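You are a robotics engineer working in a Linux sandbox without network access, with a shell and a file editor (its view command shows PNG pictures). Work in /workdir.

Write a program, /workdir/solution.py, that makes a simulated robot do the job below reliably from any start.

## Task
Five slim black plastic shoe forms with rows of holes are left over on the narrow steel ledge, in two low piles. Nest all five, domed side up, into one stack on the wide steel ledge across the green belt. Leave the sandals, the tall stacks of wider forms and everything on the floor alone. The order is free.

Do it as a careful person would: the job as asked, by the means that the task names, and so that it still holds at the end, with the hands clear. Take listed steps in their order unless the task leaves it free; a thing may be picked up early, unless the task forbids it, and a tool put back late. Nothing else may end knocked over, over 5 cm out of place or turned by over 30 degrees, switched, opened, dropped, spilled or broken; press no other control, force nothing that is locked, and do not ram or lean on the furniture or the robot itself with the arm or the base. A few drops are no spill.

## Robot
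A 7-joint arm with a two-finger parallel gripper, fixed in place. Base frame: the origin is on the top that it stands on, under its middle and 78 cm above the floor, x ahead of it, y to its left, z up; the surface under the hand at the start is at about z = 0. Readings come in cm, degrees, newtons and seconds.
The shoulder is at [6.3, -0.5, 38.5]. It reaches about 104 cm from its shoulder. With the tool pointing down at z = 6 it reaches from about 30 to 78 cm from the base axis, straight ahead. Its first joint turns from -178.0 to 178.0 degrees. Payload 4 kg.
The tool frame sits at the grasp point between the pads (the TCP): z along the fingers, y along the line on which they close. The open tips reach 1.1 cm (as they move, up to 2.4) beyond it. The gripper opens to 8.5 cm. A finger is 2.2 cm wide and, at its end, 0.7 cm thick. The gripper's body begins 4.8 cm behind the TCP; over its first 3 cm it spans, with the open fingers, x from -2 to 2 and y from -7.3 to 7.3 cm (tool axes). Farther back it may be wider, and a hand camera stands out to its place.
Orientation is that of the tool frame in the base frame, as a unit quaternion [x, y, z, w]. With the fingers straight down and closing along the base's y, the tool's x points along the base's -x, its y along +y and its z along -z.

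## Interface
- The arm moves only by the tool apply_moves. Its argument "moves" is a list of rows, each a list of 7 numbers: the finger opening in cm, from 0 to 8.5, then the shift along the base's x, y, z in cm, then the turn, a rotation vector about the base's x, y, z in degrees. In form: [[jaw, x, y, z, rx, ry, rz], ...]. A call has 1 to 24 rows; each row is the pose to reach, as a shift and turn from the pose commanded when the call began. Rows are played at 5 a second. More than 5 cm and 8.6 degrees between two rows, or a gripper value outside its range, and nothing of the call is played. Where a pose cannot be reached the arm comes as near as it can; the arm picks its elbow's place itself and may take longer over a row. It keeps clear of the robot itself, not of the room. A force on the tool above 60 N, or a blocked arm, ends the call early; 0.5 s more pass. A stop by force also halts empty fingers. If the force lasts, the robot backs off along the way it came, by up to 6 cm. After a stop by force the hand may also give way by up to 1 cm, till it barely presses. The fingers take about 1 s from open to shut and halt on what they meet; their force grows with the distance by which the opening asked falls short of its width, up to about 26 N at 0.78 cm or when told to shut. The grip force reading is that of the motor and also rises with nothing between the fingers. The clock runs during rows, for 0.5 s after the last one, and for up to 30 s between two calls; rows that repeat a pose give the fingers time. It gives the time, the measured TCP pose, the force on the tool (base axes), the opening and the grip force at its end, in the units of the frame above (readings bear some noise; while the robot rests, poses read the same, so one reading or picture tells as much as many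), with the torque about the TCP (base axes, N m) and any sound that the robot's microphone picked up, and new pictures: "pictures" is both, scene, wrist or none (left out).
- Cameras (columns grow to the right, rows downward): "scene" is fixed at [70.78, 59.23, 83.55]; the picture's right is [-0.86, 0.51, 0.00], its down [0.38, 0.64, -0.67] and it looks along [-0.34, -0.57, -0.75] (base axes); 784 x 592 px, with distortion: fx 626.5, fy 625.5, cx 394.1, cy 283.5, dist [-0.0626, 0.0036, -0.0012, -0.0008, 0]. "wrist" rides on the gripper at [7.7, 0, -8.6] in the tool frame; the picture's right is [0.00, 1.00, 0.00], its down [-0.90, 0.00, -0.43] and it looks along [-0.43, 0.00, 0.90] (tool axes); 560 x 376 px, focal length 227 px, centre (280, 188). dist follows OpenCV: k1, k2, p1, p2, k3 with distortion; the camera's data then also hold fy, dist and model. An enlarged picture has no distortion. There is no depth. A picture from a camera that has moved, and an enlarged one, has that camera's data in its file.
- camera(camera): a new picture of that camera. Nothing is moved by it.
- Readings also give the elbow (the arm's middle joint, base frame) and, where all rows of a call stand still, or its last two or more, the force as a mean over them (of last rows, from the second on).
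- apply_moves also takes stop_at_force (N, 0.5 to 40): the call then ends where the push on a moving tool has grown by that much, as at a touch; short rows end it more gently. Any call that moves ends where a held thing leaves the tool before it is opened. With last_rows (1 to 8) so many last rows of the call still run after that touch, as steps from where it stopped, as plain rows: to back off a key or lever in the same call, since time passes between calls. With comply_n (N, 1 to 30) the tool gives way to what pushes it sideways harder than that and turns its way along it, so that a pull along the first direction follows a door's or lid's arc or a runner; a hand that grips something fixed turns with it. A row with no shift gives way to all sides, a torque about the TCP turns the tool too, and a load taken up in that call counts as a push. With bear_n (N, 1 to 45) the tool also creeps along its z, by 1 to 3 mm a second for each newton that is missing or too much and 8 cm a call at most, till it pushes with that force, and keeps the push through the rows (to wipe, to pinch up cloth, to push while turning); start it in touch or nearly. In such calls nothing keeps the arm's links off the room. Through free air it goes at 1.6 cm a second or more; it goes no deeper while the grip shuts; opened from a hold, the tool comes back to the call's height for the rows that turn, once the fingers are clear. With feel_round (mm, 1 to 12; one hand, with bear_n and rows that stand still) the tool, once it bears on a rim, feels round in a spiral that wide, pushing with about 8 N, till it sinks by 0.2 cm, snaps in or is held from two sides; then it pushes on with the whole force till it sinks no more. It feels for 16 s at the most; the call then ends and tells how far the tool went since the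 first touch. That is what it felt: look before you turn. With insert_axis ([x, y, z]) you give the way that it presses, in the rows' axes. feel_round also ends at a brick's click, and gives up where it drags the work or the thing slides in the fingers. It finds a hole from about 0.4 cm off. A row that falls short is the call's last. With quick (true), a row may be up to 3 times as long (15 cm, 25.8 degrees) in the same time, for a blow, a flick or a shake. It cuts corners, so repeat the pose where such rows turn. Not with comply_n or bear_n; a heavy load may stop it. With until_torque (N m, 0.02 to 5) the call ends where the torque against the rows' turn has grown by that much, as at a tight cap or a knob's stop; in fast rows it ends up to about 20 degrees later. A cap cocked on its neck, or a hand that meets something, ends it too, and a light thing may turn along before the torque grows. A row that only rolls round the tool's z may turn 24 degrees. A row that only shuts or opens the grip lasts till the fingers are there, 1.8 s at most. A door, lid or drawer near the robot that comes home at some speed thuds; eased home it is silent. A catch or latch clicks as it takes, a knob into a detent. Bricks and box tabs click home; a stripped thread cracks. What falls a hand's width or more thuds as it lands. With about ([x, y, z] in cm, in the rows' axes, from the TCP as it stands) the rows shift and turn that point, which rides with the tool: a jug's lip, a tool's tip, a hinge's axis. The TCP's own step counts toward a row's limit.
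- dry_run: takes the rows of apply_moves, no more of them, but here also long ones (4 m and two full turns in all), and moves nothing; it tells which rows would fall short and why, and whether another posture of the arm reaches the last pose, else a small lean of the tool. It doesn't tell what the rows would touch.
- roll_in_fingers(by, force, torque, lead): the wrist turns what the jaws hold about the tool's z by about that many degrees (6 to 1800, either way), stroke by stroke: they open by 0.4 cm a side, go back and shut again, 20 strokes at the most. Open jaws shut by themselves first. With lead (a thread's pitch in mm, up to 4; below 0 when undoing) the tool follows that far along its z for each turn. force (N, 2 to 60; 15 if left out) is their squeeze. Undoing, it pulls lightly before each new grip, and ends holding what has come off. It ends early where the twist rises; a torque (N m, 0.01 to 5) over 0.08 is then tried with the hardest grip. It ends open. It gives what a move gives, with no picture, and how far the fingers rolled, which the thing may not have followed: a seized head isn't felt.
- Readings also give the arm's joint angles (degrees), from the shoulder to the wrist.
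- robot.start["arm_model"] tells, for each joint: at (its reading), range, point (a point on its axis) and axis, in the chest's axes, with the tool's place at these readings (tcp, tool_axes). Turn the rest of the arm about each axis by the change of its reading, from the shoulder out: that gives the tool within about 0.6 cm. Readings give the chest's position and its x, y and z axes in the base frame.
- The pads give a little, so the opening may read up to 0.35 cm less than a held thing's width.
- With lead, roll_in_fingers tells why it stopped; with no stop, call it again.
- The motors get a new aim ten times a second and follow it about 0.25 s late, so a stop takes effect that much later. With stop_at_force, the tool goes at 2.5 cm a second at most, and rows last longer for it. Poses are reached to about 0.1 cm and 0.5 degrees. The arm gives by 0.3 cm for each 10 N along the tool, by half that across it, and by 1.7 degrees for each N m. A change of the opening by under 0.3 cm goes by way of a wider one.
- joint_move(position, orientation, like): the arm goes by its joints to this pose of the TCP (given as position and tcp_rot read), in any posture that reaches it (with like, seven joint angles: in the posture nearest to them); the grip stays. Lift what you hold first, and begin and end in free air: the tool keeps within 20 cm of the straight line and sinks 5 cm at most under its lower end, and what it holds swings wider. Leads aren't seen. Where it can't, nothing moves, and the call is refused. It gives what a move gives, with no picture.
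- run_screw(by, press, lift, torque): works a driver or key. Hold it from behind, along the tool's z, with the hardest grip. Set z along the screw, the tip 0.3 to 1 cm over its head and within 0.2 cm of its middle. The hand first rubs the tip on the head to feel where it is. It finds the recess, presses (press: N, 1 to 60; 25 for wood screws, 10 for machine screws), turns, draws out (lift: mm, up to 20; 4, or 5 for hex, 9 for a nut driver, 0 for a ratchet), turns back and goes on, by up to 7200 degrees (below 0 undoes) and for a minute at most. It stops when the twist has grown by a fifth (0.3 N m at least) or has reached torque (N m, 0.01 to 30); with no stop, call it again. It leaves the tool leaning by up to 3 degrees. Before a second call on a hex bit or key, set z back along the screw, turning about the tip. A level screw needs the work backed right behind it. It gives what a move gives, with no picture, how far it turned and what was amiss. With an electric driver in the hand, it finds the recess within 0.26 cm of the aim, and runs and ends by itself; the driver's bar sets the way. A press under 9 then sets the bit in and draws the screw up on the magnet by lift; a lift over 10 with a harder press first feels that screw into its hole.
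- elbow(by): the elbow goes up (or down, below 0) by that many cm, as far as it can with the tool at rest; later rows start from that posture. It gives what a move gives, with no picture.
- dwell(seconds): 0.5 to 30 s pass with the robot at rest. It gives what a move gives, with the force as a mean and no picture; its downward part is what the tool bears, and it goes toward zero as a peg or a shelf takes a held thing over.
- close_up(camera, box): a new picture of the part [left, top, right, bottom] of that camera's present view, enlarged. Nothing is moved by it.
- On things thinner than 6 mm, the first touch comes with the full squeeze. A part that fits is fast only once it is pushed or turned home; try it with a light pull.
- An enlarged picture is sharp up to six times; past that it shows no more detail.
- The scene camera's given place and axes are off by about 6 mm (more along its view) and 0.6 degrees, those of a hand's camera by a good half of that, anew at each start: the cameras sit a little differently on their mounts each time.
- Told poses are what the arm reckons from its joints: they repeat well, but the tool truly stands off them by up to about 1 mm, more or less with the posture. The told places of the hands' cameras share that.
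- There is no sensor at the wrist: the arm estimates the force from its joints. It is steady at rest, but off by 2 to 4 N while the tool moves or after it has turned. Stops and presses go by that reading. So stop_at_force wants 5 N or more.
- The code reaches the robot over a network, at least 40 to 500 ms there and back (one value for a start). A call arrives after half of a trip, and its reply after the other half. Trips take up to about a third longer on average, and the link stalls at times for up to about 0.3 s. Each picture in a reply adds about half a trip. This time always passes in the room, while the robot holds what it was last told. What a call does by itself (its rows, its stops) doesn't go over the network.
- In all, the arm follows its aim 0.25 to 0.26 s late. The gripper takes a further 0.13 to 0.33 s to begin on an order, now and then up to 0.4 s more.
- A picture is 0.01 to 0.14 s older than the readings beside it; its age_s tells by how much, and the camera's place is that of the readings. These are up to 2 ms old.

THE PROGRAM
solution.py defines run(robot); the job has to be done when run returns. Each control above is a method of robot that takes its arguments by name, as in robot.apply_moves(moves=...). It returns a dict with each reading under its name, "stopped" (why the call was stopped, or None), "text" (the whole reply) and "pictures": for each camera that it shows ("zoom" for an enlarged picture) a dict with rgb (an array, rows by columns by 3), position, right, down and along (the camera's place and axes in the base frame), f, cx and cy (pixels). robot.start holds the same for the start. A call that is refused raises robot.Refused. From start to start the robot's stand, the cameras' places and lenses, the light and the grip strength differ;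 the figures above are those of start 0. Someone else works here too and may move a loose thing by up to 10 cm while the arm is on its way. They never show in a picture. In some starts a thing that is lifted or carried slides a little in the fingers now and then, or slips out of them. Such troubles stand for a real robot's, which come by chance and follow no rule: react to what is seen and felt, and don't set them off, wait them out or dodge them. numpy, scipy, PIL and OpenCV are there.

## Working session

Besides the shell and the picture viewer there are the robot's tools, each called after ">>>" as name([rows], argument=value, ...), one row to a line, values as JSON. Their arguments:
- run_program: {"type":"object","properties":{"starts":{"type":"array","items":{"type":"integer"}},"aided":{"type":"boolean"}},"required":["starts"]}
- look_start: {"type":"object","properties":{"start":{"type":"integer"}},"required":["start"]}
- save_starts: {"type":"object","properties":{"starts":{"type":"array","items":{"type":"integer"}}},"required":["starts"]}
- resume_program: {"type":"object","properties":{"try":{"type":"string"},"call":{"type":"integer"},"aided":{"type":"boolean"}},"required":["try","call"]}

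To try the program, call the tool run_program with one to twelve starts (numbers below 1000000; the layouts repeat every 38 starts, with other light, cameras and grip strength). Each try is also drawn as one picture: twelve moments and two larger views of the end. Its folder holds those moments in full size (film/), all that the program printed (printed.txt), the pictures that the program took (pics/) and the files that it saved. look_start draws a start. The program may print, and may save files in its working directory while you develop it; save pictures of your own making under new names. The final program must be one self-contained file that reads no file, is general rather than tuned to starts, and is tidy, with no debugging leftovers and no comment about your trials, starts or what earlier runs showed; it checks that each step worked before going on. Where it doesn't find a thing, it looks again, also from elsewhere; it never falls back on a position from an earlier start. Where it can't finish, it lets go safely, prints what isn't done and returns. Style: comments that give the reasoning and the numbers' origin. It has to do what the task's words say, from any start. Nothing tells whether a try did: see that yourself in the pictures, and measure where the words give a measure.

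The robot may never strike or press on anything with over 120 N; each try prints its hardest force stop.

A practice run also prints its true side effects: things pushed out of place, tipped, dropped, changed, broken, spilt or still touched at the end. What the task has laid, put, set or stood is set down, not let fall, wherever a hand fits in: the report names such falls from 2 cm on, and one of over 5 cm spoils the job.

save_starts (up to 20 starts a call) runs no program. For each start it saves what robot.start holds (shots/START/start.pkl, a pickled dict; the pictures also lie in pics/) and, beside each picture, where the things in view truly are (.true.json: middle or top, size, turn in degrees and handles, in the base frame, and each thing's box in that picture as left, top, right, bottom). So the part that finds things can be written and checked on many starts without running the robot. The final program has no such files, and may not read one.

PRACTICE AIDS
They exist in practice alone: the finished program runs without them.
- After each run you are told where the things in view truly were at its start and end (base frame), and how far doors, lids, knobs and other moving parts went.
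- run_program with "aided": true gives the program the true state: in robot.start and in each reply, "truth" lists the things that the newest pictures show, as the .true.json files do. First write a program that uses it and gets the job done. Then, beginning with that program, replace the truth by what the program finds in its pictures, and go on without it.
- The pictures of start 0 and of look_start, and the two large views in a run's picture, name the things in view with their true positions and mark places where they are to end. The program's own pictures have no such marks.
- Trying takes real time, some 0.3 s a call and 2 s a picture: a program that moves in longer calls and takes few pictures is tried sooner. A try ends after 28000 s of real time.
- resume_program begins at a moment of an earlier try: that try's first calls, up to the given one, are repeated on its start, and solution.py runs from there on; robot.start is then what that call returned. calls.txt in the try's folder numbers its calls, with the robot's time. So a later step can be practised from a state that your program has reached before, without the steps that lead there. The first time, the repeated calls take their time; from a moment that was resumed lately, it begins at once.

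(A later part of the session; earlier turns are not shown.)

```bash
cd /workdir/runs; for d in 007*; do echo $d; cut -c1-200 $d/log.txt; done
```

```text
007_start0
grip foot 0.6 ask 1.65 tcp 1.67 pitch 0 w 7.44 ff 25.9 dF 0.0
    0 14.6 (([-1.8, -0.0, -1.3], 0, 1), 7.44) 25.8 
grip foot 0.0 ask 1.3 tcp 1.6 pitch 0 w 7.33 ff 25.5 dF 3.7
    0 36.8 (([-1.9, 0.1, -0.8], 0, 0), 7.33) 25.5 
    1 38.8 (([-1.9, 0.1, -0.1], 0, 1), 6.84) 25.1 
    5 44.6 (([-2.1, 0.2, -0.1], 1, 0), 6.89) 25.7 
grip foot 0.0 ask 1.45 tcp 1.56 pitch 0 w 7.33 ff 25.8 dF 6.2
    0 55.9 (([-1.8, 0.1, -0.7], 0, 0), 7.33) 26.0 
grip foot 0.0 ask 1.3 tcp 1.59 pitch 0 w 7.33 ff 25.5 dF 5.6
    0 74.0 (([-1.9, 0.1, -0.8], 0, 0), 7.33) 25.5 
grip foot 0.0 ask 1.45 tcp 1.59 pitch 0 w 7.33 ff 25.0 dF 3.2
    0 92.6 (([-1.9, 0.2, -0.8], 0, 0), 7.33) 25.3 
grip foot 0.0 ask 1.3 tcp 1.61 pitch 0 w 7.33 ff 25.4 dF 2.2
    0 112.7 (([-1.8, 0.0, -0.7], -1, 1), 7.33) 26.1 
grip foot 0.0 ask 1.45 tcp 1.58 pitch 0 w 7.33 ff 25.4 dF 2.7
    0 132.6 (([-1.7, 0.1, -0.8], 0, 0), 7.33) 26.0 
grip foot 0.0 ask 1.3 tcp 1.61 pitch 0 w 7.33 ff 25.9 dF 3.4
    0 151.0 (([-1.8, 0.0, -0.7], 0, 0), 7.33) 25.3 
007_start2
grip foot 0.6 ask 1.65 tcp 1.76 pitch 0 w 7.43 ff 42.6 dF 2.0
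    0 14.1 (([-1.9, 0.1, -1.2], 0, 2), 7.43) 43.1 
    3 19.8 (([-1.8, 0.4, -1.5], 1, 8), 7.35) 40.1 
    5 23.5 (([-1.9, 0.6, -1.7], 1, 12), 7.29) 35.8 
grip foot 0.0 ask 1.3 tcp 1.59 pitch 0 w 7.29 ff 42.9 dF 2.6
    0 33.4 (([-1.8, 0.0, -0.7], 0, 0), 7.29) 42.6 
grip foot 0.0 ask 1.45 tcp 1.57 pitch 0 w 7.33 ff 42.9 dF 3.9
    0 50.9 (([-1.8, -0.0, -0.8], 0, 1), 7.33) 42.7 
grip foot 0.0 ask 1.3 tcp 1.6 pitch 0 w 7.33 ff 43.3 dF 1.6
    0 69.1 (([-1.8, 0.1, -0.6], 0, 0), 7.2) 43.6 
grip foot 0.0 ask 1.45 tcp 1.57 pitch 0 w 7.33 ff 43.0 dF 4.0
    0 85.5 (([-1.8, -0.0, -0.8], 0, 0), 7.33) 43.2 
grip foot 0.0 ask 1.3 tcp 1.59 pitch 0 w 7.33 ff 43.3 dF 3.7
    0 105.5 (([-1.8, 0.0, -0.8], 0, 0), 7.33) 43.6 
grip foot 0.0 ask 1.45 tcp 1.58 pitch 0 w 7.33 ff 42.0 dF 2.5
    0 122.8 (([-1.8, 0.0, -0.8], 0, 0), 7.33) 42.1 
grip foot 0.0 ask 1.3 tcp 1.57 pitch 0 w 7.33 ff 42.5 dF 4.3
    0 139.8 (([-1.9, 0.1, -0.8], 1, 0), 7.33) 42.5 
007_start4
grip foot 1.2 ask 2.25 tcp 2.29 pitch 0 w 7.43 ff 34.2 dF -0.2
    0 8.6 (([-1.8, -0.0, -1.3], 0, 2), 7.43) 34.6 
    5 19.3 (([-1.9, -0.2, -1.4], -1, 1), 7.43) 34.2 
grip foot 0.0 ask 1.3 tcp 1.49 pitch 0 w 7.32 ff 34.3 dF 1.9
    0 29.9 (([-1.8, -0.0, -0.9], 0, 0), 7.32) 34.5 
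grip foot 0.0 ask 1.45 tcp 1.51 pitch 0 w 7.32 ff 34.0 dF 1.6
    0 48.1 (([-1.9, -0.1, -0.9], 0, 0), 7.32) 34.1 
grip foot 0.0 ask 1.3 tcp 1.49 pitch 0 w 7.32 ff 34.9 dF 3.1
    0 67.1 (([-1.8, -0.0, -0.8], 0, 0), 7.32) 34.3 
grip foot 0.0 ask 1.45 tcp 1.51 pitch 0 w 7.32 ff 33.8 dF 1.8
    0 85.1 (([-1.8, -0.1, -0.8], -1, 0), 7.32) 34.2 
grip foot 0.0 ask 1.3 tcp 1.51 pitch 0 w 7.32 ff 34.8 dF 1.9
    0 104.0 (([-1.7, -0.1, -0.9], 0, 0), 7.32) 34.3 
grip foot 0.0 ask 1.45 tcp 1.49 pitch 0 w 7.32 ff 34.4 dF -0.3
    0 123.1 (([-1.8, -0.1, -0.8], 0, 0), 7.32) 34.1 
grip foot 0.0 ask 1.3 tcp 1.51 pitch 0 w 7.32 ff 34.2 dF 2.4
    0 143.8 (([-1.8, -0.0, -0.9], 1, 0), 7.32) 34.3 
007_start5
grip foot 0.6 ask 1.65 tcp 1.7 pitch 0 w 7.44 ff 21.0 dF 0.6
    0 13.8 (([-1.9, 0.0, -1.2], 0, 0), 7.44) 20.7 
grip foot 0.0 ask 1.3 tcp 1.55 pitch 0 w 7.32 ff 19.9 dF 4.2
    0 40.8 (([-1.9, -0.0, -0.7], 0, 0), 7.32) 19.8 
grip foot 0.0 ask 1.45 tcp 1.55 pitch 0 w 7.32 ff 20.8 dF 2.5
    0 61.9 (([-1.8, 0.1, -0.8], 1, 0), 7.32) 20.5 
    3 66.9 (([-1.8, -0.7, 5.4], 0, 0), 7.24) 0.1 
    4 68.1 (([-0.8, 0.8, 8.8], 3, 0), 0.6) 1.4 stopped in row 2: the held thing left th
    LOST [41.4, 44.2, 2.3] 0
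grip foot 0.0 ask 1.3 tcp 1.53 pitch 0 w 7.32 ff 20.8 dF 3.5
    0 80.0 (([-1.9, 0.0, -0.8], 0, 1), 7.32) 20.7 
grip foot 0.0 ask 1.45 tcp 1.57 pitch 0 w 7.32 ff 20.3 dF 3.8
    0 102.0 (([-1.8, 0.0, -0.8], 0, 0), 7.32) 20.3 
    1 104.6 (([-3.8, -4.0, 8.7], -11, 0), 0.44) 1.2 stopped in row 3: the held thing left th
    LOST [49.1, 56.7, 2.3] 0
grip foot 0.0 ask 1.3 tcp 1.57 pitch 0 w 7.32 ff 20.8 dF 3.2
    0 116.0 (([-1.7, 0.0, -0.8], 0, 0), 7.32) 20.5 
grip foot 0.0 ask 1.45 tcp 1.57 pitch 0 w 7.32 ff 20.8 dF 2.2
    0 137.4 (([-1.9, 0.0, -0.8], 0, 0), 7.32) 20.2 
    1 139.8 (([-4.9, 0.2, 8.7], 7, 0), 0.0) 9.1 stopped in row 3: the held thing left th
    LOST [23.6, 31.5, 2.3] 0
grip foot 0.0 ask 1.3 tcp 1.55 pitch 0 w 7.32 ff 21.0 dF 5.8
    0 150.9 (([-1.8, 0.0, -0.8], 0, 0), 7.32) 21.6 
```

```bash
cd /workdir/runs/007_start0; cat printed.txt | head; awk '{printf "%s:%s ", $1,$2} END{print ""}' calls.txt; grep -v "apply_moves$" calls.txt | head; ls film
```

```text
1:1.3 2:5.3 3:9.2 4:11.4 5:13.0 6:14.6 7:15.8 8:18.0 9:20.4 10:22.8 11:24.2 12:25.0 13:26.2 14:28.6 15:30.4 16:32.8 17:34.4 18:36.0 19:36.8 20:38.8 21:40.2 22:41.6 23:43.2 24:44.6 25:45.5 26:46.8 27:48.4 28:49.2 29:51.3 30:52.7 31:55.0 32:55.9 33:57.3 34:58.7 35:60.1 36:61.7 37:63.0 38:63.8 39:65.6 40:67.3 41:68.3 42:69.8 43:71.2 44:73.1 45:74.0 46:75.5 47:76.9 48:78.5 49:79.9 50:81.4 51:82.2 52:84.7 53:86.3 54:87.1 55:88.4 56:90.0 57:91.8 58:92.6 59:93.9 60:95.3 61:96.7 62:98.2 63:99.5 64:100.5 65:102.4 66:104.8 67:105.8 68:107.9 69:109.4 70:111.7 71:112.7 72:114.1 73:115.7 74:117.1 75:118.8 76:120.2 77:121.1 78:123.1 79:125.5 80:126.4 81:127.9 82:129.4 83:131.8 84:132.6 85:133.8 86:135.3 87:136.7 88:138.3 89:139.7 90:140.5 91:142.1 92:143.8 93:144.8 94:146.9 95:148.3 96:150.1 97:151.0 98:152.9 99:154.4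 100:155.8 101:157.2 102:159.4 103:160.3 104:162.3 
00_0s.png
01_11s.png
02_30s.png
03_42s.png
04_53s.png
05_70s.png
06_81s.png
07_98s.png
08_112s.png
09_126s.png
10_148s.png
11_162s.png
```

View /workdir/runs/007_start0/film.png

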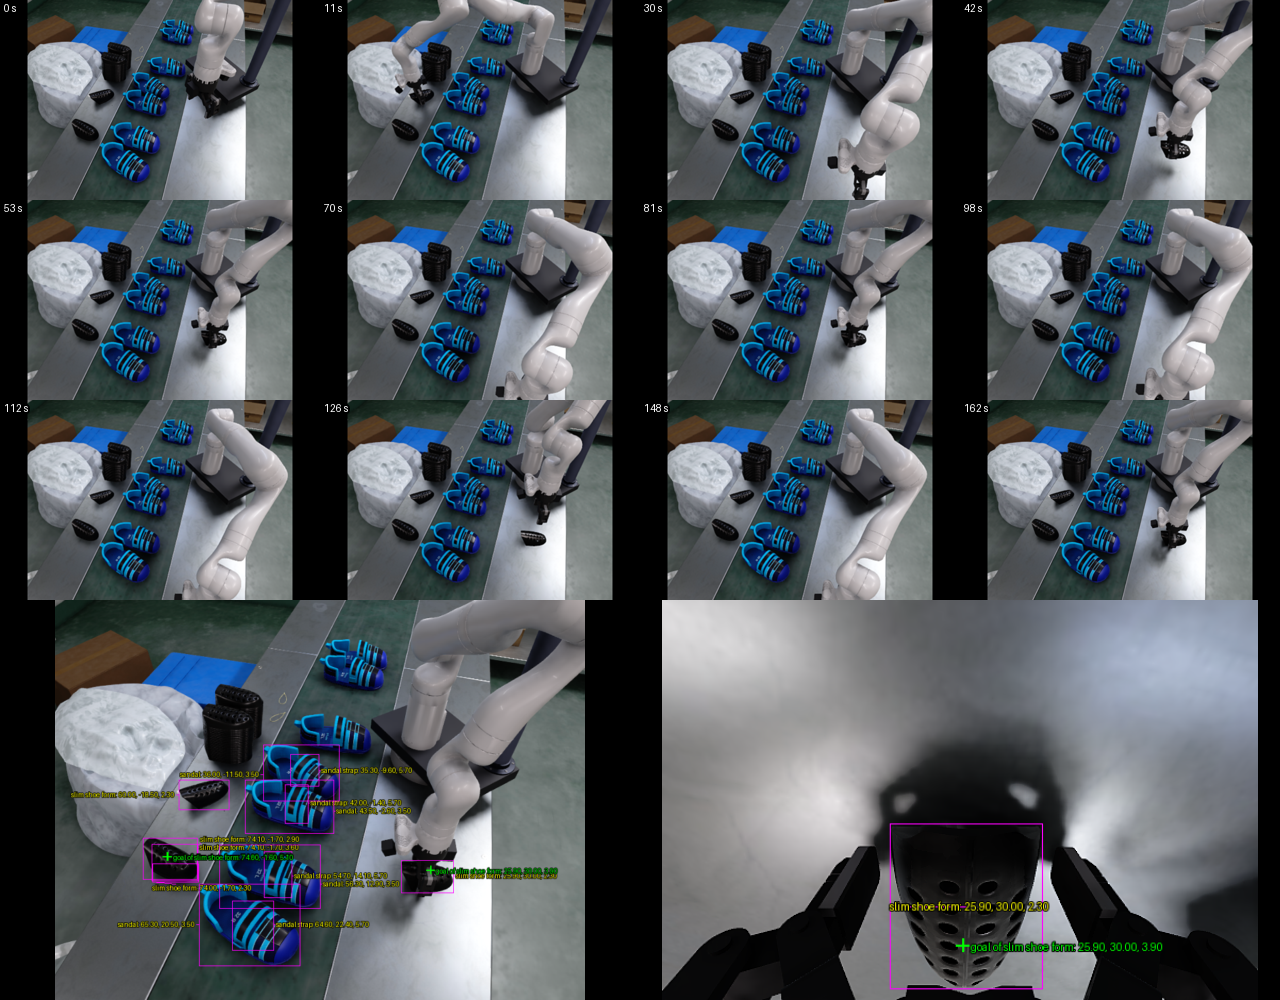

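```bash
mkdir -p /workdir/dev/parts; cd /workdir/dev; cat > parts/m0.py <<'E'
import numpy as np, cv2, pickle
from scipy.spatial.transform import Rotation
def wrap(a): return (a+180.0)%360.0-180.0
def unit(d): return np.array([np.cos(np.radians(d)),np.sin(np.radians(d))])
def bearing(v): return float(np.degrees(np.arctan2(v[1],v[0])))
def turn(v): return Rotation.from_rotvec(v,degrees=True).as_matrix()
def hand(heading,lean=(0,0)):
    return turn([lean[1],-lean[0],0])@turn([0,0,heading])@np.diag([-1.,1,-1])
def heading_and_lean(R):
    z=R[:,2]; lean=np.degrees(np.arccos(np.clip(-z[2],-1,1)))*z[:2]/max(np.hypot(*z[:2]),1e-9)
    return bearing(-(turn([lean[1],-lean[0],0]).T@R)[:,0]),lean
AXIS=np.array([6.,0.]); SH=np.array([6,0,38.5])
class Arm:
    def __init__(s,robot):
        s.robot=robot; s.reply=robot.start; s.jaw=8.5; s.sync()
    def sync(s):
        s.p=np.array(s.reply['position'],float); s.R=Rotation.from_quat(s.reply['tcp_rot']).as_matrix()
    def play(s,poses,step=4.0,jaw=None,hold=0,pictures=None,**kw):
        if jaw is not None: s.jaw=jaw
        rows=[]; p,R=s.p,s.R
        for q,Q in poses:
            q=np.array(q,float); rv=Rotation.from_matrix(Q@R.T).as_rotvec(degrees=True)
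            n=int(max(1,np.ceil(np.linalg.norm(q-p)/step),np.ceil(np.linalg.norm(rv)/7.5)))
            rows+=[(p+(q-p)*t,turn(rv*t)@R) for t in np.arange(1,n+1)/n]; p,R=q,Q
        rows+=[rows[-1]]*hold
        while rows:
            part,rows=rows[:22],rows[22:]
            mv=[[s.jaw,*(q-s.p),*Rotation.from_matrix(Q@s.R.T).as_rotvec(degrees=True)] for q,Q in part]
            k=dict(kw)
            if pictures and not rows: k['pictures']=pictures
            s.reply=s.robot.apply_moves(moves=np.round(mv,3).tolist(),**k)
            s.p,s.R=part[-1]
            if s.reply['stopped']: s.sync(); return False
        return True
    def travel(s,p,R,**kw):
        p=np.array(p,float); h0,l0=heading_and_lean(s.R); h1,l1=heading_and_lean(R)
        daz=wrap(bearing((p-31*R[:,2])[:2]-AXIS)-bearing((s.p-31*s.R[:,2])[:2]-AXIS))
        j7=s.reply['joint angles'][6]; dh=wrap(j7+h1-h0-daz)-j7+daz
        a0,a1=bearing(s.p[:2]-AXIS),bearing(p[:2]-AXIS); r0,r1=np.hypot(*(s.p[:2]-AXIS)),np.hypot(*(p[:2]-AXIS))
        L=np.sqrt((r1-r0)**2+(np.radians(a1-a0)*max(r0,r1))**2+(p[2]-s.p[2])**2)
        n=int(max(1,np.ceil(L/3.9),np.ceil(np.hypot(dh,np.hypot(*(l1-l0)))/7.2)))
        return s.play([(np.r_[AXIS+(r0+(r1-r0)*t)*unit(a0+(a1-a0)*t),s.p[2]+(p[2]-s.p[2])*t],hand(h0+dh*t,l0+(l1-l0)*t)) for t in np.arange(1,n+1)/n],**kw)
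E
cat > e6.py <<'E'
def run(robot):
    a=Arm(robot); data=[]
    def keep(tag):
        r=a.reply; data.append((tag,r))
        if r['stopped'] or np.linalg.norm(a.p-r['position'])>0.4: print(tag,r['stopped'],a.p.round(1),r['position'])
    T=[x for x in robot.start['truth'] if x['name'].startswith('slim')]
    keep('start')
    side=1 if a.p[1]>0 else -1
    for az in (45*side,0,-45*side):
        a.travel(np.r_[AXIS+48*unit(az),48],hand(az+180,15*unit(az)),hold=1,pictures='wrist'); keep('survey')
    for f in (T[0],T[3]):
        toe=f['yaw']+90; c=np.array(f['centre'][:2]); g=np.r_[c-1.8*unit(toe),f['foot_top_z'][0]+1.05]
        def lean(p,h):
            for k in sorted(range(-40,41,2),key=abs):
                R=hand(h,k*unit(h))
                if np.linalg.norm(p-31*R[:,2]-SH)<72.3: return R
        p=g+[0,0,18]; a.travel(p,lean(p,toe),hold=1,pictures='wrist'); keep('high')
        if f is T[0]:
            az=bearing(c-AXIS)
            for rel in (100,180,260):
                R=hand(az+rel,12*unit(az)); p=np.r_[c,3]-R@np.array([7.7,0,-8.6])-22*(R@[-0.43,0,0.9]); p[2]=max(p[2],15)
                a.travel(p,R,hold=1,pictures='wrist'); keep('calib')
        R=lean(g,toe); p=g+[0,0,7]
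        a.travel(g+[0,0,13],lean(g+[0,0,13],toe))
        a.play([(p,R)],hold=1,pictures='wrist'); keep('pre')
        if f is T[0]:
            now=[x for x in a.reply['truth'] if x['name'].startswith('slim') and np.linalg.norm(np.array(x['centre'])-f['centre'])<0.3]
            if now:
                a.play([(g,R)],step=2,pictures='wrist'); keep('down')
                a.play([(g,R)],jaw=0,hold=2); a.play([(g+[0,0,6],R)],step=2,pictures='wrist'); keep('held')
                a.play([(g+[0,0,0.1],R)],step=1.5,stop_at_force=6); a.play([(a.p,R)],jaw=8.5,hold=2)
        a.play([(g+[0,0,18],lean(g+[0,0,18],toe))])
    pickle.dump(data,open('data.pkl','wb'))
E
cat parts/m0.py e6.py > ../solution.py
```

```text
(no output)
```

>>> run_program(starts=[6,7,8,9,10,11,12,13,14], aided=true)

```text
start 6: the program ran to its end; ended at 46 s after 19 calls; force stops 0; side effects: none; picture: runs/008_start6/film.png
truly, at the start (base frame, cm): slim shoe form middle [74.1, -1.7, 3.6], turned 33.0 degrees; slim shoe form middle [74.1, -1.7, 2.9], turned 33.0 degrees; slim shoe form middle [74.0, -1.6, 2.3], turned 33.0 degrees; slim shoe form middle [60.1, -18.5, 3.0], turned 92.0 degrees; slim shoe form middle [60.0, -18.5, 2.3], turned 92.0 degrees; wide shoe form middle [47.1, -28.8, 14.0], turned 46.0 degrees; wide shoe form middle [47.1, -28.8, 13.4], turned 46.0 degrees; wide shoe form middle [47.2, -28.9, 12.8], turned 46.0 degrees; wide shoe form middle [47.2, -28.9, 12.2], turned 46.0 degrees; wide shoe form middle [47.3, -29.0, 11.6], turned 46.0 degrees; wide shoe form middle [47.4, -29.0, 11.0], turned 46.0 degrees; wide shoe form middle [47.4, -29.1, 10.5], turned 46.0 degrees; wide shoe form middle [47.5, -29.2, 9.9], turned 46.0 degrees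; wide shoe form middle [47.6, -29.3, 9.3], turned 46.0 degrees; wide shoe form middle [47.7, -29.3, 8.7], turned 46.0 degrees; wide shoe form middle [47.7, -29.4, 8.1], turned 46.0 degrees
truly, at the end (base frame, cm): slim shoe form middle [74.1, -1.7, 3.5], turned 33.0 degrees; slim shoe form middle [74.1, -1.6, 2.9], turned 33.0 degrees; slim shoe form middle [74.1, -1.6, 2.3], turned 33.0 degrees; slim shoe form middle [60.1, -18.5, 3.0], turned 92.0 degrees; slim shoe form middle [60.0, -18.5, 2.3], turned 92.0 degrees; wide shoe form middle [47.1, -28.8, 14.0], turned 46.0 degrees; wide shoe form middle [47.1, -28.8, 13.4], turned 46.0 degrees; wide shoe form middle [47.2, -28.9, 12.8], turned 46.0 degrees; wide shoe form middle [47.2, -28.9, 12.2], turned 46.0 degrees; wide shoe form middle [47.3, -29.0, 11.6], turned 46.0 degrees; wide shoe form middle [47.4, -29.0, 11.0], turned 46.0 degrees; wide shoe form middle [47.4, -29.1, 10.5], turned 46.0 degrees; wide shoe form middle [47.5, -29.2, 9.9], turned 46.0 degrees; wide shoe form middle [47.6, -29.3, 9.3], turned 46.0 degrees; wide shoe form middle [47.7, -29.3, 8.7], turned 46.0 degrees; wide shoe form middle [47.7, -29.4, 8.1], turned 46.0 degrees
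truly, parts that move: sandal strap turns from 0 (shut) to 125 (open) degrees: -0 at the start, -0 to -0 on the way, -0 at the end; sandal strap turns from 0 (shut) to 125 (open) degrees: -0 at the start, -0 to -0 on the way, -0 at the end; sandal strap turns from 0 (shut) to 125 (open) degrees: -0 at the start, -0 to -0 on the way, -0 at the end

start 7: the program ran to its end; ended at 50 s after 21 calls; force stops 0; side effects: none; picture: runs/008_start7/film.png
truly, at the start (base frame, cm): slim shoe form middle [42.6, 40.6, 3.6], turned -147.0 degrees; slim shoe form middle [42.6, 40.6, 2.9], turned -147.0 degrees; slim shoe form middle [42.6, 40.5, 2.3], turned -147.0 degrees; slim shoe form middle [56.6, 57.4, 3.0], turned -88.0 degrees; slim shoe form middle [56.6, 57.4, 2.3], turned -88.0 degrees; sandal strap middle [52.1, 16.5, 5.7], turned to -0.0 degrees (shut 0.0, open 125.0); sandal middle [51.3, 18.4, 3.5], turned -152.0 degrees
truly, at the end (base frame, cm): slim shoe form middle [42.6, 40.5, 3.5], turned -147.0 degrees; wide steel ledge top [111.4, 30.1, 0.0], turned -135.0 degrees; slim shoe form middle [42.6, 40.6, 2.9], turned -147.0 degrees; slim shoe form middle [42.6, 40.5, 2.3], turned -147.0 degrees; slim shoe form middle [56.6, 57.4, 3.0], turned -88.0 degrees; slim shoe form middle [56.6, 57.4, 2.3], turned -88.0 degrees; wide shoe form middle [69.6, 67.7, 14.0], turned -133.0 degrees; wide shoe form middle [69.5, 67.7, 13.4], turned -133.0 degrees; wide shoe form middle [69.5, 67.8, 12.8], turned -133.0 degrees; wide shoe form middle [69.4, 67.8, 12.2], turned -133.0 degrees; wide shoe form middle [69.4, 67.9, 11.6], turned -133.0 degrees; wide shoe form middle [69.3, 67.9, 11.0], turned -133.0 degrees; wide shoe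 form middle [69.2, 68.0, 10.5], turned -133.0 degrees; wide shoe form middle [69.1, 68.1, 9.9], turned -133.0 degrees; wide shoe form middle [69.1, 68.2, 9.3], turned -133.0 degrees; wide shoe form middle [69.0, 68.2, 8.7], turned -133.0 degrees
truly, parts that move: sandal strap turns from 0 (shut) to 125 (open) degrees: -0 at the start, -0 to -0 on the way, -0 at the end; emergency stop slides from 0 (shut) to 8 (open) mm: 0 at the start, 0 to 0 on the way, 0 at the end; direction switch turns from 0 (shut) to 90 (open) degrees: 0 at the start, 0 to 0 on the way, 0 at the end; speed dial turns from 0 (shut) to 100 (open) degrees: 50 at the start, 50 to 50 on the way, 50 at the end; sandal strap turns from 0 (shut) to 125 (open) degrees: -0 at the start, -0 to -0 on the way, -0 at the end; sandal strap turns from 0 (shut) to 125 (open) degrees: -0 at the start, -0 to -0 on the way, -0 at the end; sandal strap turns from 0 (shut) to 125 (open) degrees: -0 at the start, -0 to -0 on the way, -0 at the end; sandal strap turns from 0 (shut) to 125 (open) degrees: -0 at the start, -0 to -0 on the way, -0 at the end

start 8: the program ran to its end; ended at 46 s after 19 calls; force stops 0; side effects: none; picture: runs/008_start8/film.png
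truly, at the start (base frame, cm): slim shoe form middle [77.6, 1.8, 3.6], turned 33.0 degrees; slim shoe form middle [77.6, 1.9, 2.9], turned 33.0 degrees; slim shoe form middle [77.6, 1.9, 2.3], turned 33.0 degrees; slim shoe form middle [63.6, -14.9, 3.0], turned 92.0 degrees; slim shoe form middle [63.6, -14.9, 2.3], turned 92.0 degrees; sandal strap middle [58.3, 17.7, 5.7], turned to -0.0 degrees (shut 0.0, open 125.0); sandal strap middle [45.5, 2.1, 5.7], turned to -0.0 degrees (shut 0.0, open 125.0); sandal middle [59.8, 16.5, 3.5], turned 43.0 degrees; sandal strap middle [68.2, 25.9, 5.7], turned to -0.0 degrees (shut 0.0, open 125.0); sandal middle [47.1, 0.9, 3.5], turned 43.0 degrees
truly, at the end (base frame, cm): slim shoe form middle [77.5, 2.0, 3.5], turned 33.0 degrees; slim shoe form middle [77.6, 1.8, 2.9], turned 33.0 degrees; slim shoe form middle [77.6, 1.8, 2.3], turned 33.0 degrees; slim shoe form middle [63.6, -14.9, 3.0], turned 92.0 degrees; slim shoe form middle [63.6, -14.9, 2.3], turned 92.0 degrees; wide shoe form middle [50.6, -25.2, 14.0], turned 46.0 degrees; wide shoe form middle [50.7, -25.3, 13.4], turned 46.0 degrees; wide shoe form middle [50.7, -25.4, 12.8], turned 46.0 degrees; wide shoe form middle [50.8, -25.4, 12.2], turned 46.0 degrees; wide shoe form middle [50.8, -25.4, 11.6], turned 46.0 degrees; wide shoe form middle [50.9, -25.5, 11.0], turned 46.0 degrees; wide shoe form middle [51.0, -25.6, 10.5], turned 46.0 degrees; wide shoe form middle [51.1, -25.7, 9.9], turned 46.0 degrees; wide shoe form middle [51.1, -25.7, 9.3], turned 46.0 degrees; wide shoe form middle [51.2, -25.8, 8.7], turned 46.0 degrees; wide shoe form middle [51.3, -25.9, 8.1], turned 46.0 degrees
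truly, parts that move: sandal strap turns from 0 (shut) to 125 (open) degrees: -0 at the start, -0 to -0 on the way, -0 at the end; sandal strap turns from 0 (shut) to 125 (open) degrees: -0 at the start, -0 to -0 on the way, -0 at the end; sandal strap turns from 0 (shut) to 125 (open) degrees: -0 at the start, -0 to -0 on the way, -0 at the end; sandal strap turns from 0 (shut) to 125 (open) degrees: -0 at the start, -0 to -0 on the way, -0 at the end

start 9: the program ran to its end; ended at 45 s after 19 calls; force stops 0; side effects: none; picture: runs/008_start9/film.png
truly, at the start (base frame, cm): slim shoe form middle [74.1, -1.7, 3.6], turned 33.0 degrees; wide steel ledge top [5.3, 8.8, 0.0], turned 45.0 degrees; slim shoe form middle [74.1, -1.7, 2.9], turned 33.0 degrees; slim shoe form middle [74.0, -1.7, 2.3], turned 33.0 degrees; slim shoe form middle [60.1, -18.5, 3.0], turned 92.0 degrees; slim shoe form middle [60.0, -18.5, 2.3], turned 92.0 degrees; wide shoe form middle [40.8, -36.4, 13.4], turned 45.0 degrees; wide shoe form middle [40.8, -36.5, 12.8], turned 45.0 degrees; wide shoe form middle [40.9, -36.5, 12.2], turned 45.0 degrees; wide shoe form middle [47.1, -28.8, 14.0], turned 46.0 degrees; wide shoe form middle [41.0, -36.6, 11.6], turned 45.0 degrees; wide shoe form middle [47.1, -28.8, 13.4], turned 46.0 degrees; wide shoe form middle [41.0, -36.6, 11.1], turned 45.0 degrees; wide shoe form middle [47.2, -28.9, 12.8], turned 46.0 degrees; wide shoe form middle [41.1, -36.7, 10.5], turned 45.0 degrees; wide shoe form middle [47.2, -28.9, 12.2], turned 46.0 degrees
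truly, at the end (base frame, cm): slim shoe form middle [74.0, -1.6, 3.5], turned 33.0 degrees; wide steel ledge top [5.3, 8.8, 0.0], turned 45.0 degrees; slim shoe form middle [74.0, -1.6, 2.9], turned 33.0 degrees; slim shoe form middle [74.0, -1.6, 2.3], turned 33.0 degrees; slim shoe form middle [60.1, -18.5, 3.0], turned 92.0 degrees; slim shoe form middle [60.0, -18.5, 2.3], turned 92.0 degrees; wide shoe form middle [47.1, -28.8, 14.0], turned 46.0 degrees; wide shoe form middle [47.1, -28.8, 13.4], turned 46.0 degrees; wide shoe form middle [47.2, -28.9, 12.8], turned 46.0 degrees; wide shoe form middle [47.2, -28.9, 12.2], turned 46.0 degrees; wide shoe form middle [47.3, -29.0, 11.6], turned 46.0 degrees; wide shoe form middle [47.4, -29.1, 11.0], turned 46.0 degrees; wide shoe form middle [47.4, -29.1, 10.5], turned 46.0 degrees; wide shoe form middle [47.5, -29.2, 9.9], turned 46.0 degrees; wide shoe form middle [47.6, -29.3, 9.3], turned 46.0 degrees; wide shoe form middle [47.7, -29.3, 8.7], turned 46.0 degrees
truly, parts that move: sandal strap turns from 0 (shut) to 125 (open) degrees: -0 at the start, -0 to -0 on the way, -0 at the end; sandal strap turns from 0 (shut) to 125 (open) degrees: -0 at the start, -0 to -0 on the way, -0 at the end; sandal strap turns from 0 (shut) to 125 (open) degrees: -0 at the start, -0 to -0 on the way, -0 at the end

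start 10: the program ran to its end; ended at 56 s after 21 calls; force stops 0; side effects: none; picture: runs/008_start10/film.png
truly, at the start (base frame, cm): slim shoe form middle [42.6, 40.6, 3.6], turned -147.0 degrees; wide steel ledge top [111.4, 30.1, 0.0], turned -135.0 degrees; slim shoe form middle [42.6, 40.6, 2.9], turned -147.0 degrees; slim shoe form middle [42.6, 40.5, 2.3], turned -147.0 degrees; slim shoe form middle [56.6, 57.4, 3.0], turned -88.0 degrees; slim shoe form middle [56.6, 57.4, 2.3], turned -88.0 degrees; sandal strap middle [52.1, 16.5, 5.7], turned to -0.0 degrees (shut 0.0, open 125.0); sandal middle [51.3, 18.4, 3.5], turned -152.0 degrees; sandal strap middle [61.9, 24.8, 5.7], turned to -0.0 degrees (shut 0.0, open 125.0); sandal middle [60.4, 26.0, 3.5], turned -137.0 degrees; sandal strap middle [32.3, -5.2, 5.7], turned to -0.0 degrees (shut 0.0, open 125.0); sandal middle [30.6, -4.2, 3.5], turned -131.0 degrees; sandal strap middle [23.2, -13.7, 5.7], turned to -0.0 degrees (shut 0.0, open 125.0); sandal strap middle [74.7, 40.3, 5.7], turned to -0.0 degrees (shut 0.0, open 125.0)
truly, at the end (base frame, cm): slim shoe form middle [42.6, 40.6, 3.5], turned -147.0 degrees; wide steel ledge top [111.4, 30.1, 0.0], turned -135.0 degrees; slim shoe form middle [42.6, 40.6, 2.9], turned -147.0 degrees; slim shoe form middle [42.6, 40.5, 2.3], turned -147.0 degrees; slim shoe form middle [56.6, 57.4, 3.0], turned -88.0 degrees; slim shoe form middle [56.6, 57.4, 2.3], turned -88.0 degrees; wide shoe form middle [69.6, 67.7, 14.0], turned -133.0 degrees; wide shoe form middle [69.5, 67.7, 13.4], turned -133.0 degrees; wide shoe form middle [69.5, 67.8, 12.8], turned -133.0 degrees; wide shoe form middle [69.4, 67.8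, 12.2], turned -133.0 degrees; wide shoe form middle [69.4, 67.9, 11.6], turned -133.0 degrees; wide shoe form middle [69.3, 67.9, 11.0], turned -133.0 degrees; wide shoe form middle [69.2, 68.0, 10.5], turned -133.0 degrees; wide shoe form middle [69.1, 68.1, 9.9], turned -133.0 degrees; wide shoe form middle [69.1, 68.2, 9.3], turned -133.0 degrees; wide shoe form middle [69.0, 68.2, 8.7], turned -133.0 degrees
truly, parts that move: sandal strap turns from 0 (shut) to 125 (open) degrees: -0 at the start, -0 to -0 on the way, -0 at the end; sandal strap turns from 0 (shut) to 125 (open) degrees: -0 at the start, -0 to -0 on the way, -0 at the end; sandal strap turns from 0 (shut) to 125 (open) degrees: -0 at the start, -0 to -0 on the way, -0 at the end; sandal strap turns from 0 (shut) to 125 (open) degrees: -0 at the start, -0 to -0 on the way, -0 at the end; sandal strap turns from 0 (shut) to 125 (open) degrees: -0 at the start, -0 to -0 on the way, -0 at the end; emergency stop slides from 0 (shut) to 8 (open) mm: 0 at the start, 0 to 0 on the way, 0 at the end; direction switch turns from 0 (shut) to 90 (open) degrees: 0 at the start, 0 to 0 on the way, 0 at the end; speed dial turns from 0 (shut) to 100 (open) degrees: 50 at the start, 50 to 50 on the way, 50 at the end

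start 11: the program ran to its end; ended at 51 s after 19 calls; force stops 0; side effects: none; picture: runs/008_start11/film.png
truly, at the start (base frame, cm): slim shoe form middle [77.6, 1.8, 3.6], turned 33.0 degrees; wide steel ledge top [8.8, 12.4, 0.0], turned 45.0 degrees; slim shoe form middle [77.6, 1.9, 2.9], turned 33.0 degrees; slim shoe form middle [77.6, 1.9, 2.3], turned 33.0 degrees; slim shoe form middle [63.6, -14.9, 3.0], turned 92.0 degrees; slim shoe form middle [63.6, -14.9, 2.3], turned 92.0 degrees; sandal strap middle [58.3, 17.7, 5.7], turned to -0.0 degrees (shut 0.0, open 125.0); sandal strap middle [68.2, 25.9, 5.7], turned to -0.0 degrees (shut 0.0, open 125.0); sandal middle [59.8, 16.4, 3.5], turned 43.0 degrees; sandal middle [68.9, 24.1, 3.5], turned 28.0 degrees; sandal strap middle [45.5, 2.1, 5.7], turned to -0.0 degrees (shut 0.0, open 125.0); sandal middle [47.1, 0.9, 3.5], turned 43.0 degrees; sandal strap middle [38.9, -6.1, 5.7], turned to -0.0 degrees (shut 0.0, open 125.0)
truly, at the end (base frame, cm): slim shoe form middle [77.5, 2.0, 3.5], turned 33.0 degrees; wide steel ledge top [8.8, 12.4, 0.0], turned 45.0 degrees; slim shoe form middle [77.6, 1.9, 2.9], turned 33.0 degrees; slim shoe form middle [77.6, 1.9, 2.3], turned 33.0 degrees; slim shoe form middle [63.6, -14.9, 3.0], turned 92.0 degrees; slim shoe form middle [63.6, -14.9, 2.3], turned 92.0 degrees; wide shoe form middle [50.6, -25.2, 14.0], turned 46.0 degrees; wide shoe form middle [50.7, -25.3, 13.4], turned 46.0 degrees; wide shoe form middle [50.7, -25.4, 12.8], turned 46.0 degrees; wide shoe form middle [50.8, -25.4, 12.2], turned 46.0 degrees; wide shoe form middle [50.8, -25.5, 11.6], turned 46.0 degrees; wide shoe form middle [50.9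, -25.5, 11.0], turned 46.0 degrees; wide shoe form middle [51.0, -25.6, 10.5], turned 46.0 degrees; wide shoe form middle [51.0, -25.7, 9.9], turned 46.0 degrees; wide shoe form middle [51.1, -25.7, 9.3], turned 46.0 degrees; wide shoe form middle [51.2, -25.8, 8.7], turned 46.0 degrees
truly, parts that move: sandal strap turns from 0 (shut) to 125 (open) degrees: -0 at the start, -0 to -0 on the way, -0 at the end; sandal strap turns from 0 (shut) to 125 (open) degrees: -0 at the start, -0 to -0 on the way, -0 at the end; sandal strap turns from 0 (shut) to 125 (open) degrees: -0 at the start, -0 to -0 on the way, -0 at the end; sandal strap turns from 0 (shut) to 125 (open) degrees: -0 at the start, -0 to -0 on the way, -0 at the end; sandal strap turns from 0 (shut) to 125 (open) degrees: -0 at the start, -0 to -0 on the way, -0 at the end

start 12: the program ran to its end; ended at 52 s after 19 calls; force stops 0; side effects: none; picture: runs/008_start12/film.png
truly, at the start (base frame, cm): slim shoe form middle [74.1, -1.7, 3.6], turned 33.0 degrees; slim shoe form middle [74.1, -1.7, 2.9], turned 33.0 degrees; slim shoe form middle [74.0, -1.6, 2.3], turned 33.0 degrees; slim shoe form middle [60.1, -18.5, 3.0], turned 92.0 degrees; slim shoe form middle [60.0, -18.5, 2.3], turned 92.0 degrees; wide shoe form middle [47.1, -28.8, 14.0], turned 46.0 degrees; wide shoe form middle [47.1, -28.8, 13.4], turned 46.0 degrees; wide shoe form middle [47.2, -28.9, 12.8], turned 46.0 degrees; wide shoe form middle [47.2, -28.9, 12.2], turned 46.0 degrees; sandal strap middle [42.0, -1.4, 5.7], turned to -0.0 degrees (shut 0.0, open 125.0); wide shoe form middle [47.3, -29.0, 11.6], turned 46.0 degrees; wide shoe form middle [47.4, -29.0, 11.0], turned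 46.0 degrees; wide shoe form middle [47.4, -29.1, 10.5], turned 46.0 degrees; wide shoe form middle [47.5, -29.2, 9.9], turned 46.0 degrees; wide shoe form middle [47.6, -29.3, 9.3], turned 46.0 degrees; wide shoe form middle [47.7, -29.3, 8.7], turned 46.0 degrees
truly, at the end (base frame, cm): slim shoe form middle [74.0, -1.7, 3.5], turned 33.0 degrees; slim shoe form middle [74.0, -1.6, 2.9], turned 33.0 degrees; slim shoe form middle [74.0, -1.6, 2.3], turned 33.0 degrees; slim shoe form middle [60.1, -18.5, 3.0], turned 92.0 degrees; slim shoe form middle [60.0, -18.5, 2.3], turned 92.0 degrees; wide shoe form middle [47.1, -28.8, 14.0], turned 46.0 degrees; wide shoe form middle [47.1, -28.8, 13.4], turned 46.0 degrees; wide shoe form middle [47.2, -28.9, 12.8], turned 46.0 degrees; wide shoe form middle [47.2, -28.9, 12.2], turned 46.0 degrees; wide shoe form middle [47.3, -29.0, 11.6], turned 46.0 degrees; wide shoe form middle [47.4, -29.0, 11.0], turned 46.0 degrees; wide shoe form middle [47.4, -29.1, 10.5], turned 46.0 degrees; wide shoe form middle [47.5, -29.2, 9.9], turned 46.0 degrees; wide shoe form middle [47.6, -29.3, 9.3], turned 46.0 degrees; wide shoe form middle [47.7, -29.3, 8.7], turned 46.0 degrees; wide shoe form middle [47.7, -29.4, 8.1], turned 46.0 degrees
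truly, parts that move: sandal strap turns from 0 (shut) to 125 (open) degrees: -0 at the start, -0 to -0 on the way, -0 at the end; sandal strap turns from 0 (shut) to 125 (open) degrees: -0 at the start, -0 to -0 on the way, -0 at the end; sandal strap turns from 0 (shut) to 125 (open) degrees: -0 at the start, -0 to -0 on the way, -0 at the end; sandal strap turns from 0 (shut) to 125 (open) degrees: -0 at the start, -0 to -0 on the way, -0 at the end

start 13: the program ran to its end; ended at 60 s after 21 calls; force stops 0; side effects: none; picture: runs/008_start13/film.png
truly, at the start (base frame, cm): slim shoe form middle [42.6, 40.6, 3.6], turned -147.0 degrees; wide steel ledge top [111.4, 30.1, 0.0], turned -135.0 degrees; slim shoe form middle [42.6, 40.6, 2.9], turned -147.0 degrees; slim shoe form middle [42.6, 40.5, 2.3], turned -147.0 degrees; slim shoe form middle [56.6, 57.4, 3.0], turned -88.0 degrees; slim shoe form middle [56.6, 57.4, 2.3], turned -88.0 degrees; sandal strap middle [52.1, 16.5, 5.7], turned to -0.0 degrees (shut 0.0, open 125.0); sandal strap middle [61.9, 24.8, 5.7], turned to -0.0 degrees (shut 0.0, open 125.0); sandal middle [51.3, 18.4, 3.5], turned -152.0 degrees; sandal middle [60.4, 26.0, 3.5], turned -137.0 degrees; sandal strap middle [74.7, 40.3, 5.7], turned to -0.0 degrees (shut 0.0, open 125.0); sandal middle [73.1, 41.5, 3.5], turned -137.0 degrees
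truly, at the end (base frame, cm): slim shoe form middle [42.7, 40.5, 3.5], turned -147.0 degrees; wide steel ledge top [111.4, 30.1, 0.0], turned -135.0 degrees; slim shoe form middle [42.7, 40.6, 2.9], turned -147.0 degrees; slim shoe form middle [42.7, 40.6, 2.3], turned -147.0 degrees; slim shoe form middle [56.6, 57.4, 3.0], turned -88.0 degrees; slim shoe form middle [56.6, 57.4, 2.3], turned -88.0 degrees; wide shoe form middle [69.6, 67.7, 14.0], turned -133.0 degrees; wide shoe form middle [69.5, 67.7, 13.4], turned -133.0 degrees; wide shoe form middle [69.5, 67.8, 12.8], turned -133.0 degrees; wide shoe form middle [69.4, 67.8, 12.2], turned -133.0 degrees; wide shoe form middle [69.4, 67.9, 11.6], turned -133.0 degrees; wide shoe form middle [69.3, 67.9, 11.0], turned -133.0 degrees; wide shoe form middle [69.2, 68.0, 10.5], turned -133.0 degrees; wide shoe form middle [69.1, 68.1, 9.9], turned -133.0 degrees; wide shoe form middle [69.1, 68.2, 9.3], turned -133.0 degrees; wide shoe form middle [69.0, 68.2, 8.7], turned -133.0 degrees
truly, parts that move: sandal strap turns from 0 (shut) to 125 (open) degrees: -0 at the start, -0 to -0 on the way, -0 at the end; sandal strap turns from 0 (shut) to 125 (open) degrees: -0 at the start, -0 to -0 on the way, -0 at the end; sandal strap turns from 0 (shut) to 125 (open) degrees: -0 at the start, -0 to -0 on the way, -0 at the end; emergency stop slides from 0 (shut) to 8 (open) mm: 0 at the start, 0 to 0 on the way, 0 at the end; direction switch turns from 0 (shut) to 90 (open) degrees: 0 at the start, 0 to 0 on the way, 0 at the end; speed dial turns from 0 (shut) to 100 (open) degrees: 50 at the start, 50 to 50 on the way, 50 at the end; sandal strap turns from 0 (shut) to 125 (open) degrees: -0 at the start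, -0 to -0 on the way, -0 at the end

start 14: the program ran to its end; ended at 57 s after 19 calls; force stops 0; side effects: none; picture: runs/008_start14/film.png
truly, at the start (base frame, cm): slim shoe form middle [77.6, 1.8, 3.6], turned 33.0 degrees; wide steel ledge top [8.8, 12.4, 0.0], turned 45.0 degrees; slim shoe form middle [77.6, 1.9, 2.9], turned 33.0 degrees; slim shoe form middle [77.6, 1.9, 2.3], turned 33.0 degrees; slim shoe form middle [63.6, -14.9, 3.0], turned 92.0 degrees; slim shoe form middle [63.6, -14.9, 2.3], turned 92.0 degrees; sandal strap middle [58.3, 17.7, 5.7], turned to -0.0 degrees (shut 0.0, open 125.0); sandal strap middle [68.2, 25.9, 5.7], turned to -0.0 degrees (shut 0.0, open 125.0); sandal middle [59.8, 16.4, 3.5], turned 43.0 degrees; sandal middle [68.9, 24.1, 3.5], turned 28.0 degrees; sandal strap middle [45.5, 2.1, 5.7], turned to -0.0 degrees (shut 0.0, open 125.0); sandal middle [47.1, 0.9, 3.5], turned 43.0 degrees; sandal strap middle [38.9, -6.1, 5.7], turned to -0.0 degrees (shut 0.0, open 125.0)
truly, at the end (base frame, cm): slim shoe form middle [77.6, 1.9, 3.5], turned 33.0 degrees; slim shoe form middle [77.6, 1.9, 2.9], turned 33.0 degrees; slim shoe form middle [77.6, 1.9, 2.3], turned 33.0 degrees; slim shoe form middle [63.6, -14.9, 3.0], turned 92.0 degrees; slim shoe form middle [63.6, -14.9, 2.3], turned 92.0 degrees; wide shoe form middle [50.6, -25.2, 14.0], turned 46.0 degrees; wide shoe form middle [50.7, -25.3, 13.4], turned 46.0 degrees; wide shoe form middle [50.7, -25.4, 12.8], turned 46.0 degrees; wide shoe form middle [50.8, -25.4, 12.2], turned 46.0 degrees; wide shoe form middle [50.8, -25.5, 11.6], turned 46.0 degrees; wide shoe form middle [50.9, -25.5, 11.0], turned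 46.0 degrees; wide shoe form middle [51.0, -25.6, 10.5], turned 46.0 degrees; wide shoe form middle [51.0, -25.7, 9.9], turned 46.0 degrees; wide shoe form middle [51.1, -25.7, 9.3], turned 46.0 degrees; wide shoe form middle [51.2, -25.8, 8.7], turned 46.0 degrees; wide shoe form middle [51.3, -25.9, 8.1], turned 46.0 degrees
truly, parts that move: sandal strap turns from 0 (shut) to 125 (open) degrees: -0 at the start, -0 to -0 on the way, -0 at the end; sandal strap turns from 0 (shut) to 125 (open) degrees: -0 at the start, -0 to -0 on the way, -0 at the end; sandal strap turns from 0 (shut) to 125 (open) degrees: -0 at the start, -0 to -0 on the way, -0 at the end; sandal strap turns from 0 (shut) to 125 (open) degrees: -0 at the start, -0 to -0 on the way, -0 at the end; sandal strap turns from 0 (shut) to 125 (open) degrees: -0 at the start, -0 to -0 on the way, -0 at the end
```

```bash
cd /workdir/runs; cat 008*/printed.txt; cat > /tmp/m.py <<'E'
import pickle,numpy as np,cv2
rows=[]
for s in (6,7,8,10):
    d=pickle.load(open(f'008_start{s}/data.pkl','rb'))
    rows.append(np.hstack([r['pictures']['wrist']['rgb'][...,::-1] for t,r in d if t=='survey']))
    if s in (6,7): print([(t,r['joint angles']) for t,r in d])
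cv2.imwrite('/tmp/v/c.png',np.vstack(rows))
rows=[]
for s in (6,7,11,13):
    d=pickle.load(open(f'008_start{s}/data.pkl','rb'))
    ims=[r['pictures']['wrist']['rgb'][...,::-1] for t,r in d if t in('pre','down','held')]
    rows.append(np.hstack([i[60:,60:500] for i in ims[:4]]))
cv2.imwrite('/tmp/v/d.png',np.vstack(rows))
E
python3 /tmp/m.py
```

```text
[('start', [7.4, 30.0, 43.6, 85.3, -21.1, 73.1, -141.4]), ('survey', [-27.2, 11.9, 23.4, 82.1, -6.4, 72.2, 5.9]), ('survey', [2.0, 11.8, 3.0, 81.4, -1.0, 71.9, 1.1]), ('survey', [31.8, 12.7, -17.2, 81.0, 5.0, 72.0, -4.2]), ('high', [-0.1, 65.1, 10.6, 34.2, -9.7, 81.4, -50.8]), ('calib', [3.4, 54.0, 13.4, 71.5, -16.3, 44.2, -67.3]), ('calib', [-4.0, 55.6, -4.9, 67.4, 5.4, 44.9, -3.2]), ('calib', [-10.9, 56.2, -22.6, 70.6, 26.8, 45.9, 61.3]), ('pre', [-1.1, 71.2, 6.0, 40.8, -6.3, 68.1, -51.5]), ('down', [-1.1, 77.5, 5.9, 39.5, -6.8, 63.0, -51.4]), ('held', [-0.8, 72.1, 6.3, 40.7, -6.4, 67.4, -51.7]), ('high', [-22.9, 49.0, -8.7, 71.2, 7.4, 60.2, 15.6]), ('pre', [-22.1, 58.3, -7.3, 74.4, 8.2, 47.7, 14.8])]
[('start', [62.1, 28.7, -6.6, 97.0, 3.9, 54.6, 109.9]), ('survey', [62.8, 12.0, 23.2, 81.9, -6.0, 72.3, 5.4]), ('survey', [33.1, 13.5, 44.1, 82.6, -12.3, 72.8, 11.2]), ('survey', [-1.6, 16.7, 60.6, 82.6, -19.0, 74.9, 17.3]), ('high', [52.4, 43.8, 5.0, 80.3, -4.2, 56.2, 76.4]), ('calib', [69.5, 45.0, 37.3, 103.8, -50.2, 35.2, -34.5]), ('calib', [60.3, 42.6, 19.2, 100.1, -27.0, 29.4, 23.2]), ('calib', [49.9, 40.6, 0.0, 102.4, 1.1, 25.1, 77.2]), ('pre', [50.5, 53.8, 1.5, 83.7, -2.0, 42.7, 75.0]), ('down', [50.0, 61.2, 0.9, 83.1, -1.4, 35.8, 74.7]), ('held', [50.6, 54.7, 1.8, 83.8, -2.4, 41.8, 75.4]), ('high', [52.3, 71.0, -6.1, 23.6, 15.6, 78.3, 125.8]), ('pre', [51.5, 79.1, -6.6, 24.8, 15.2, 70.3, 125.1])]
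```

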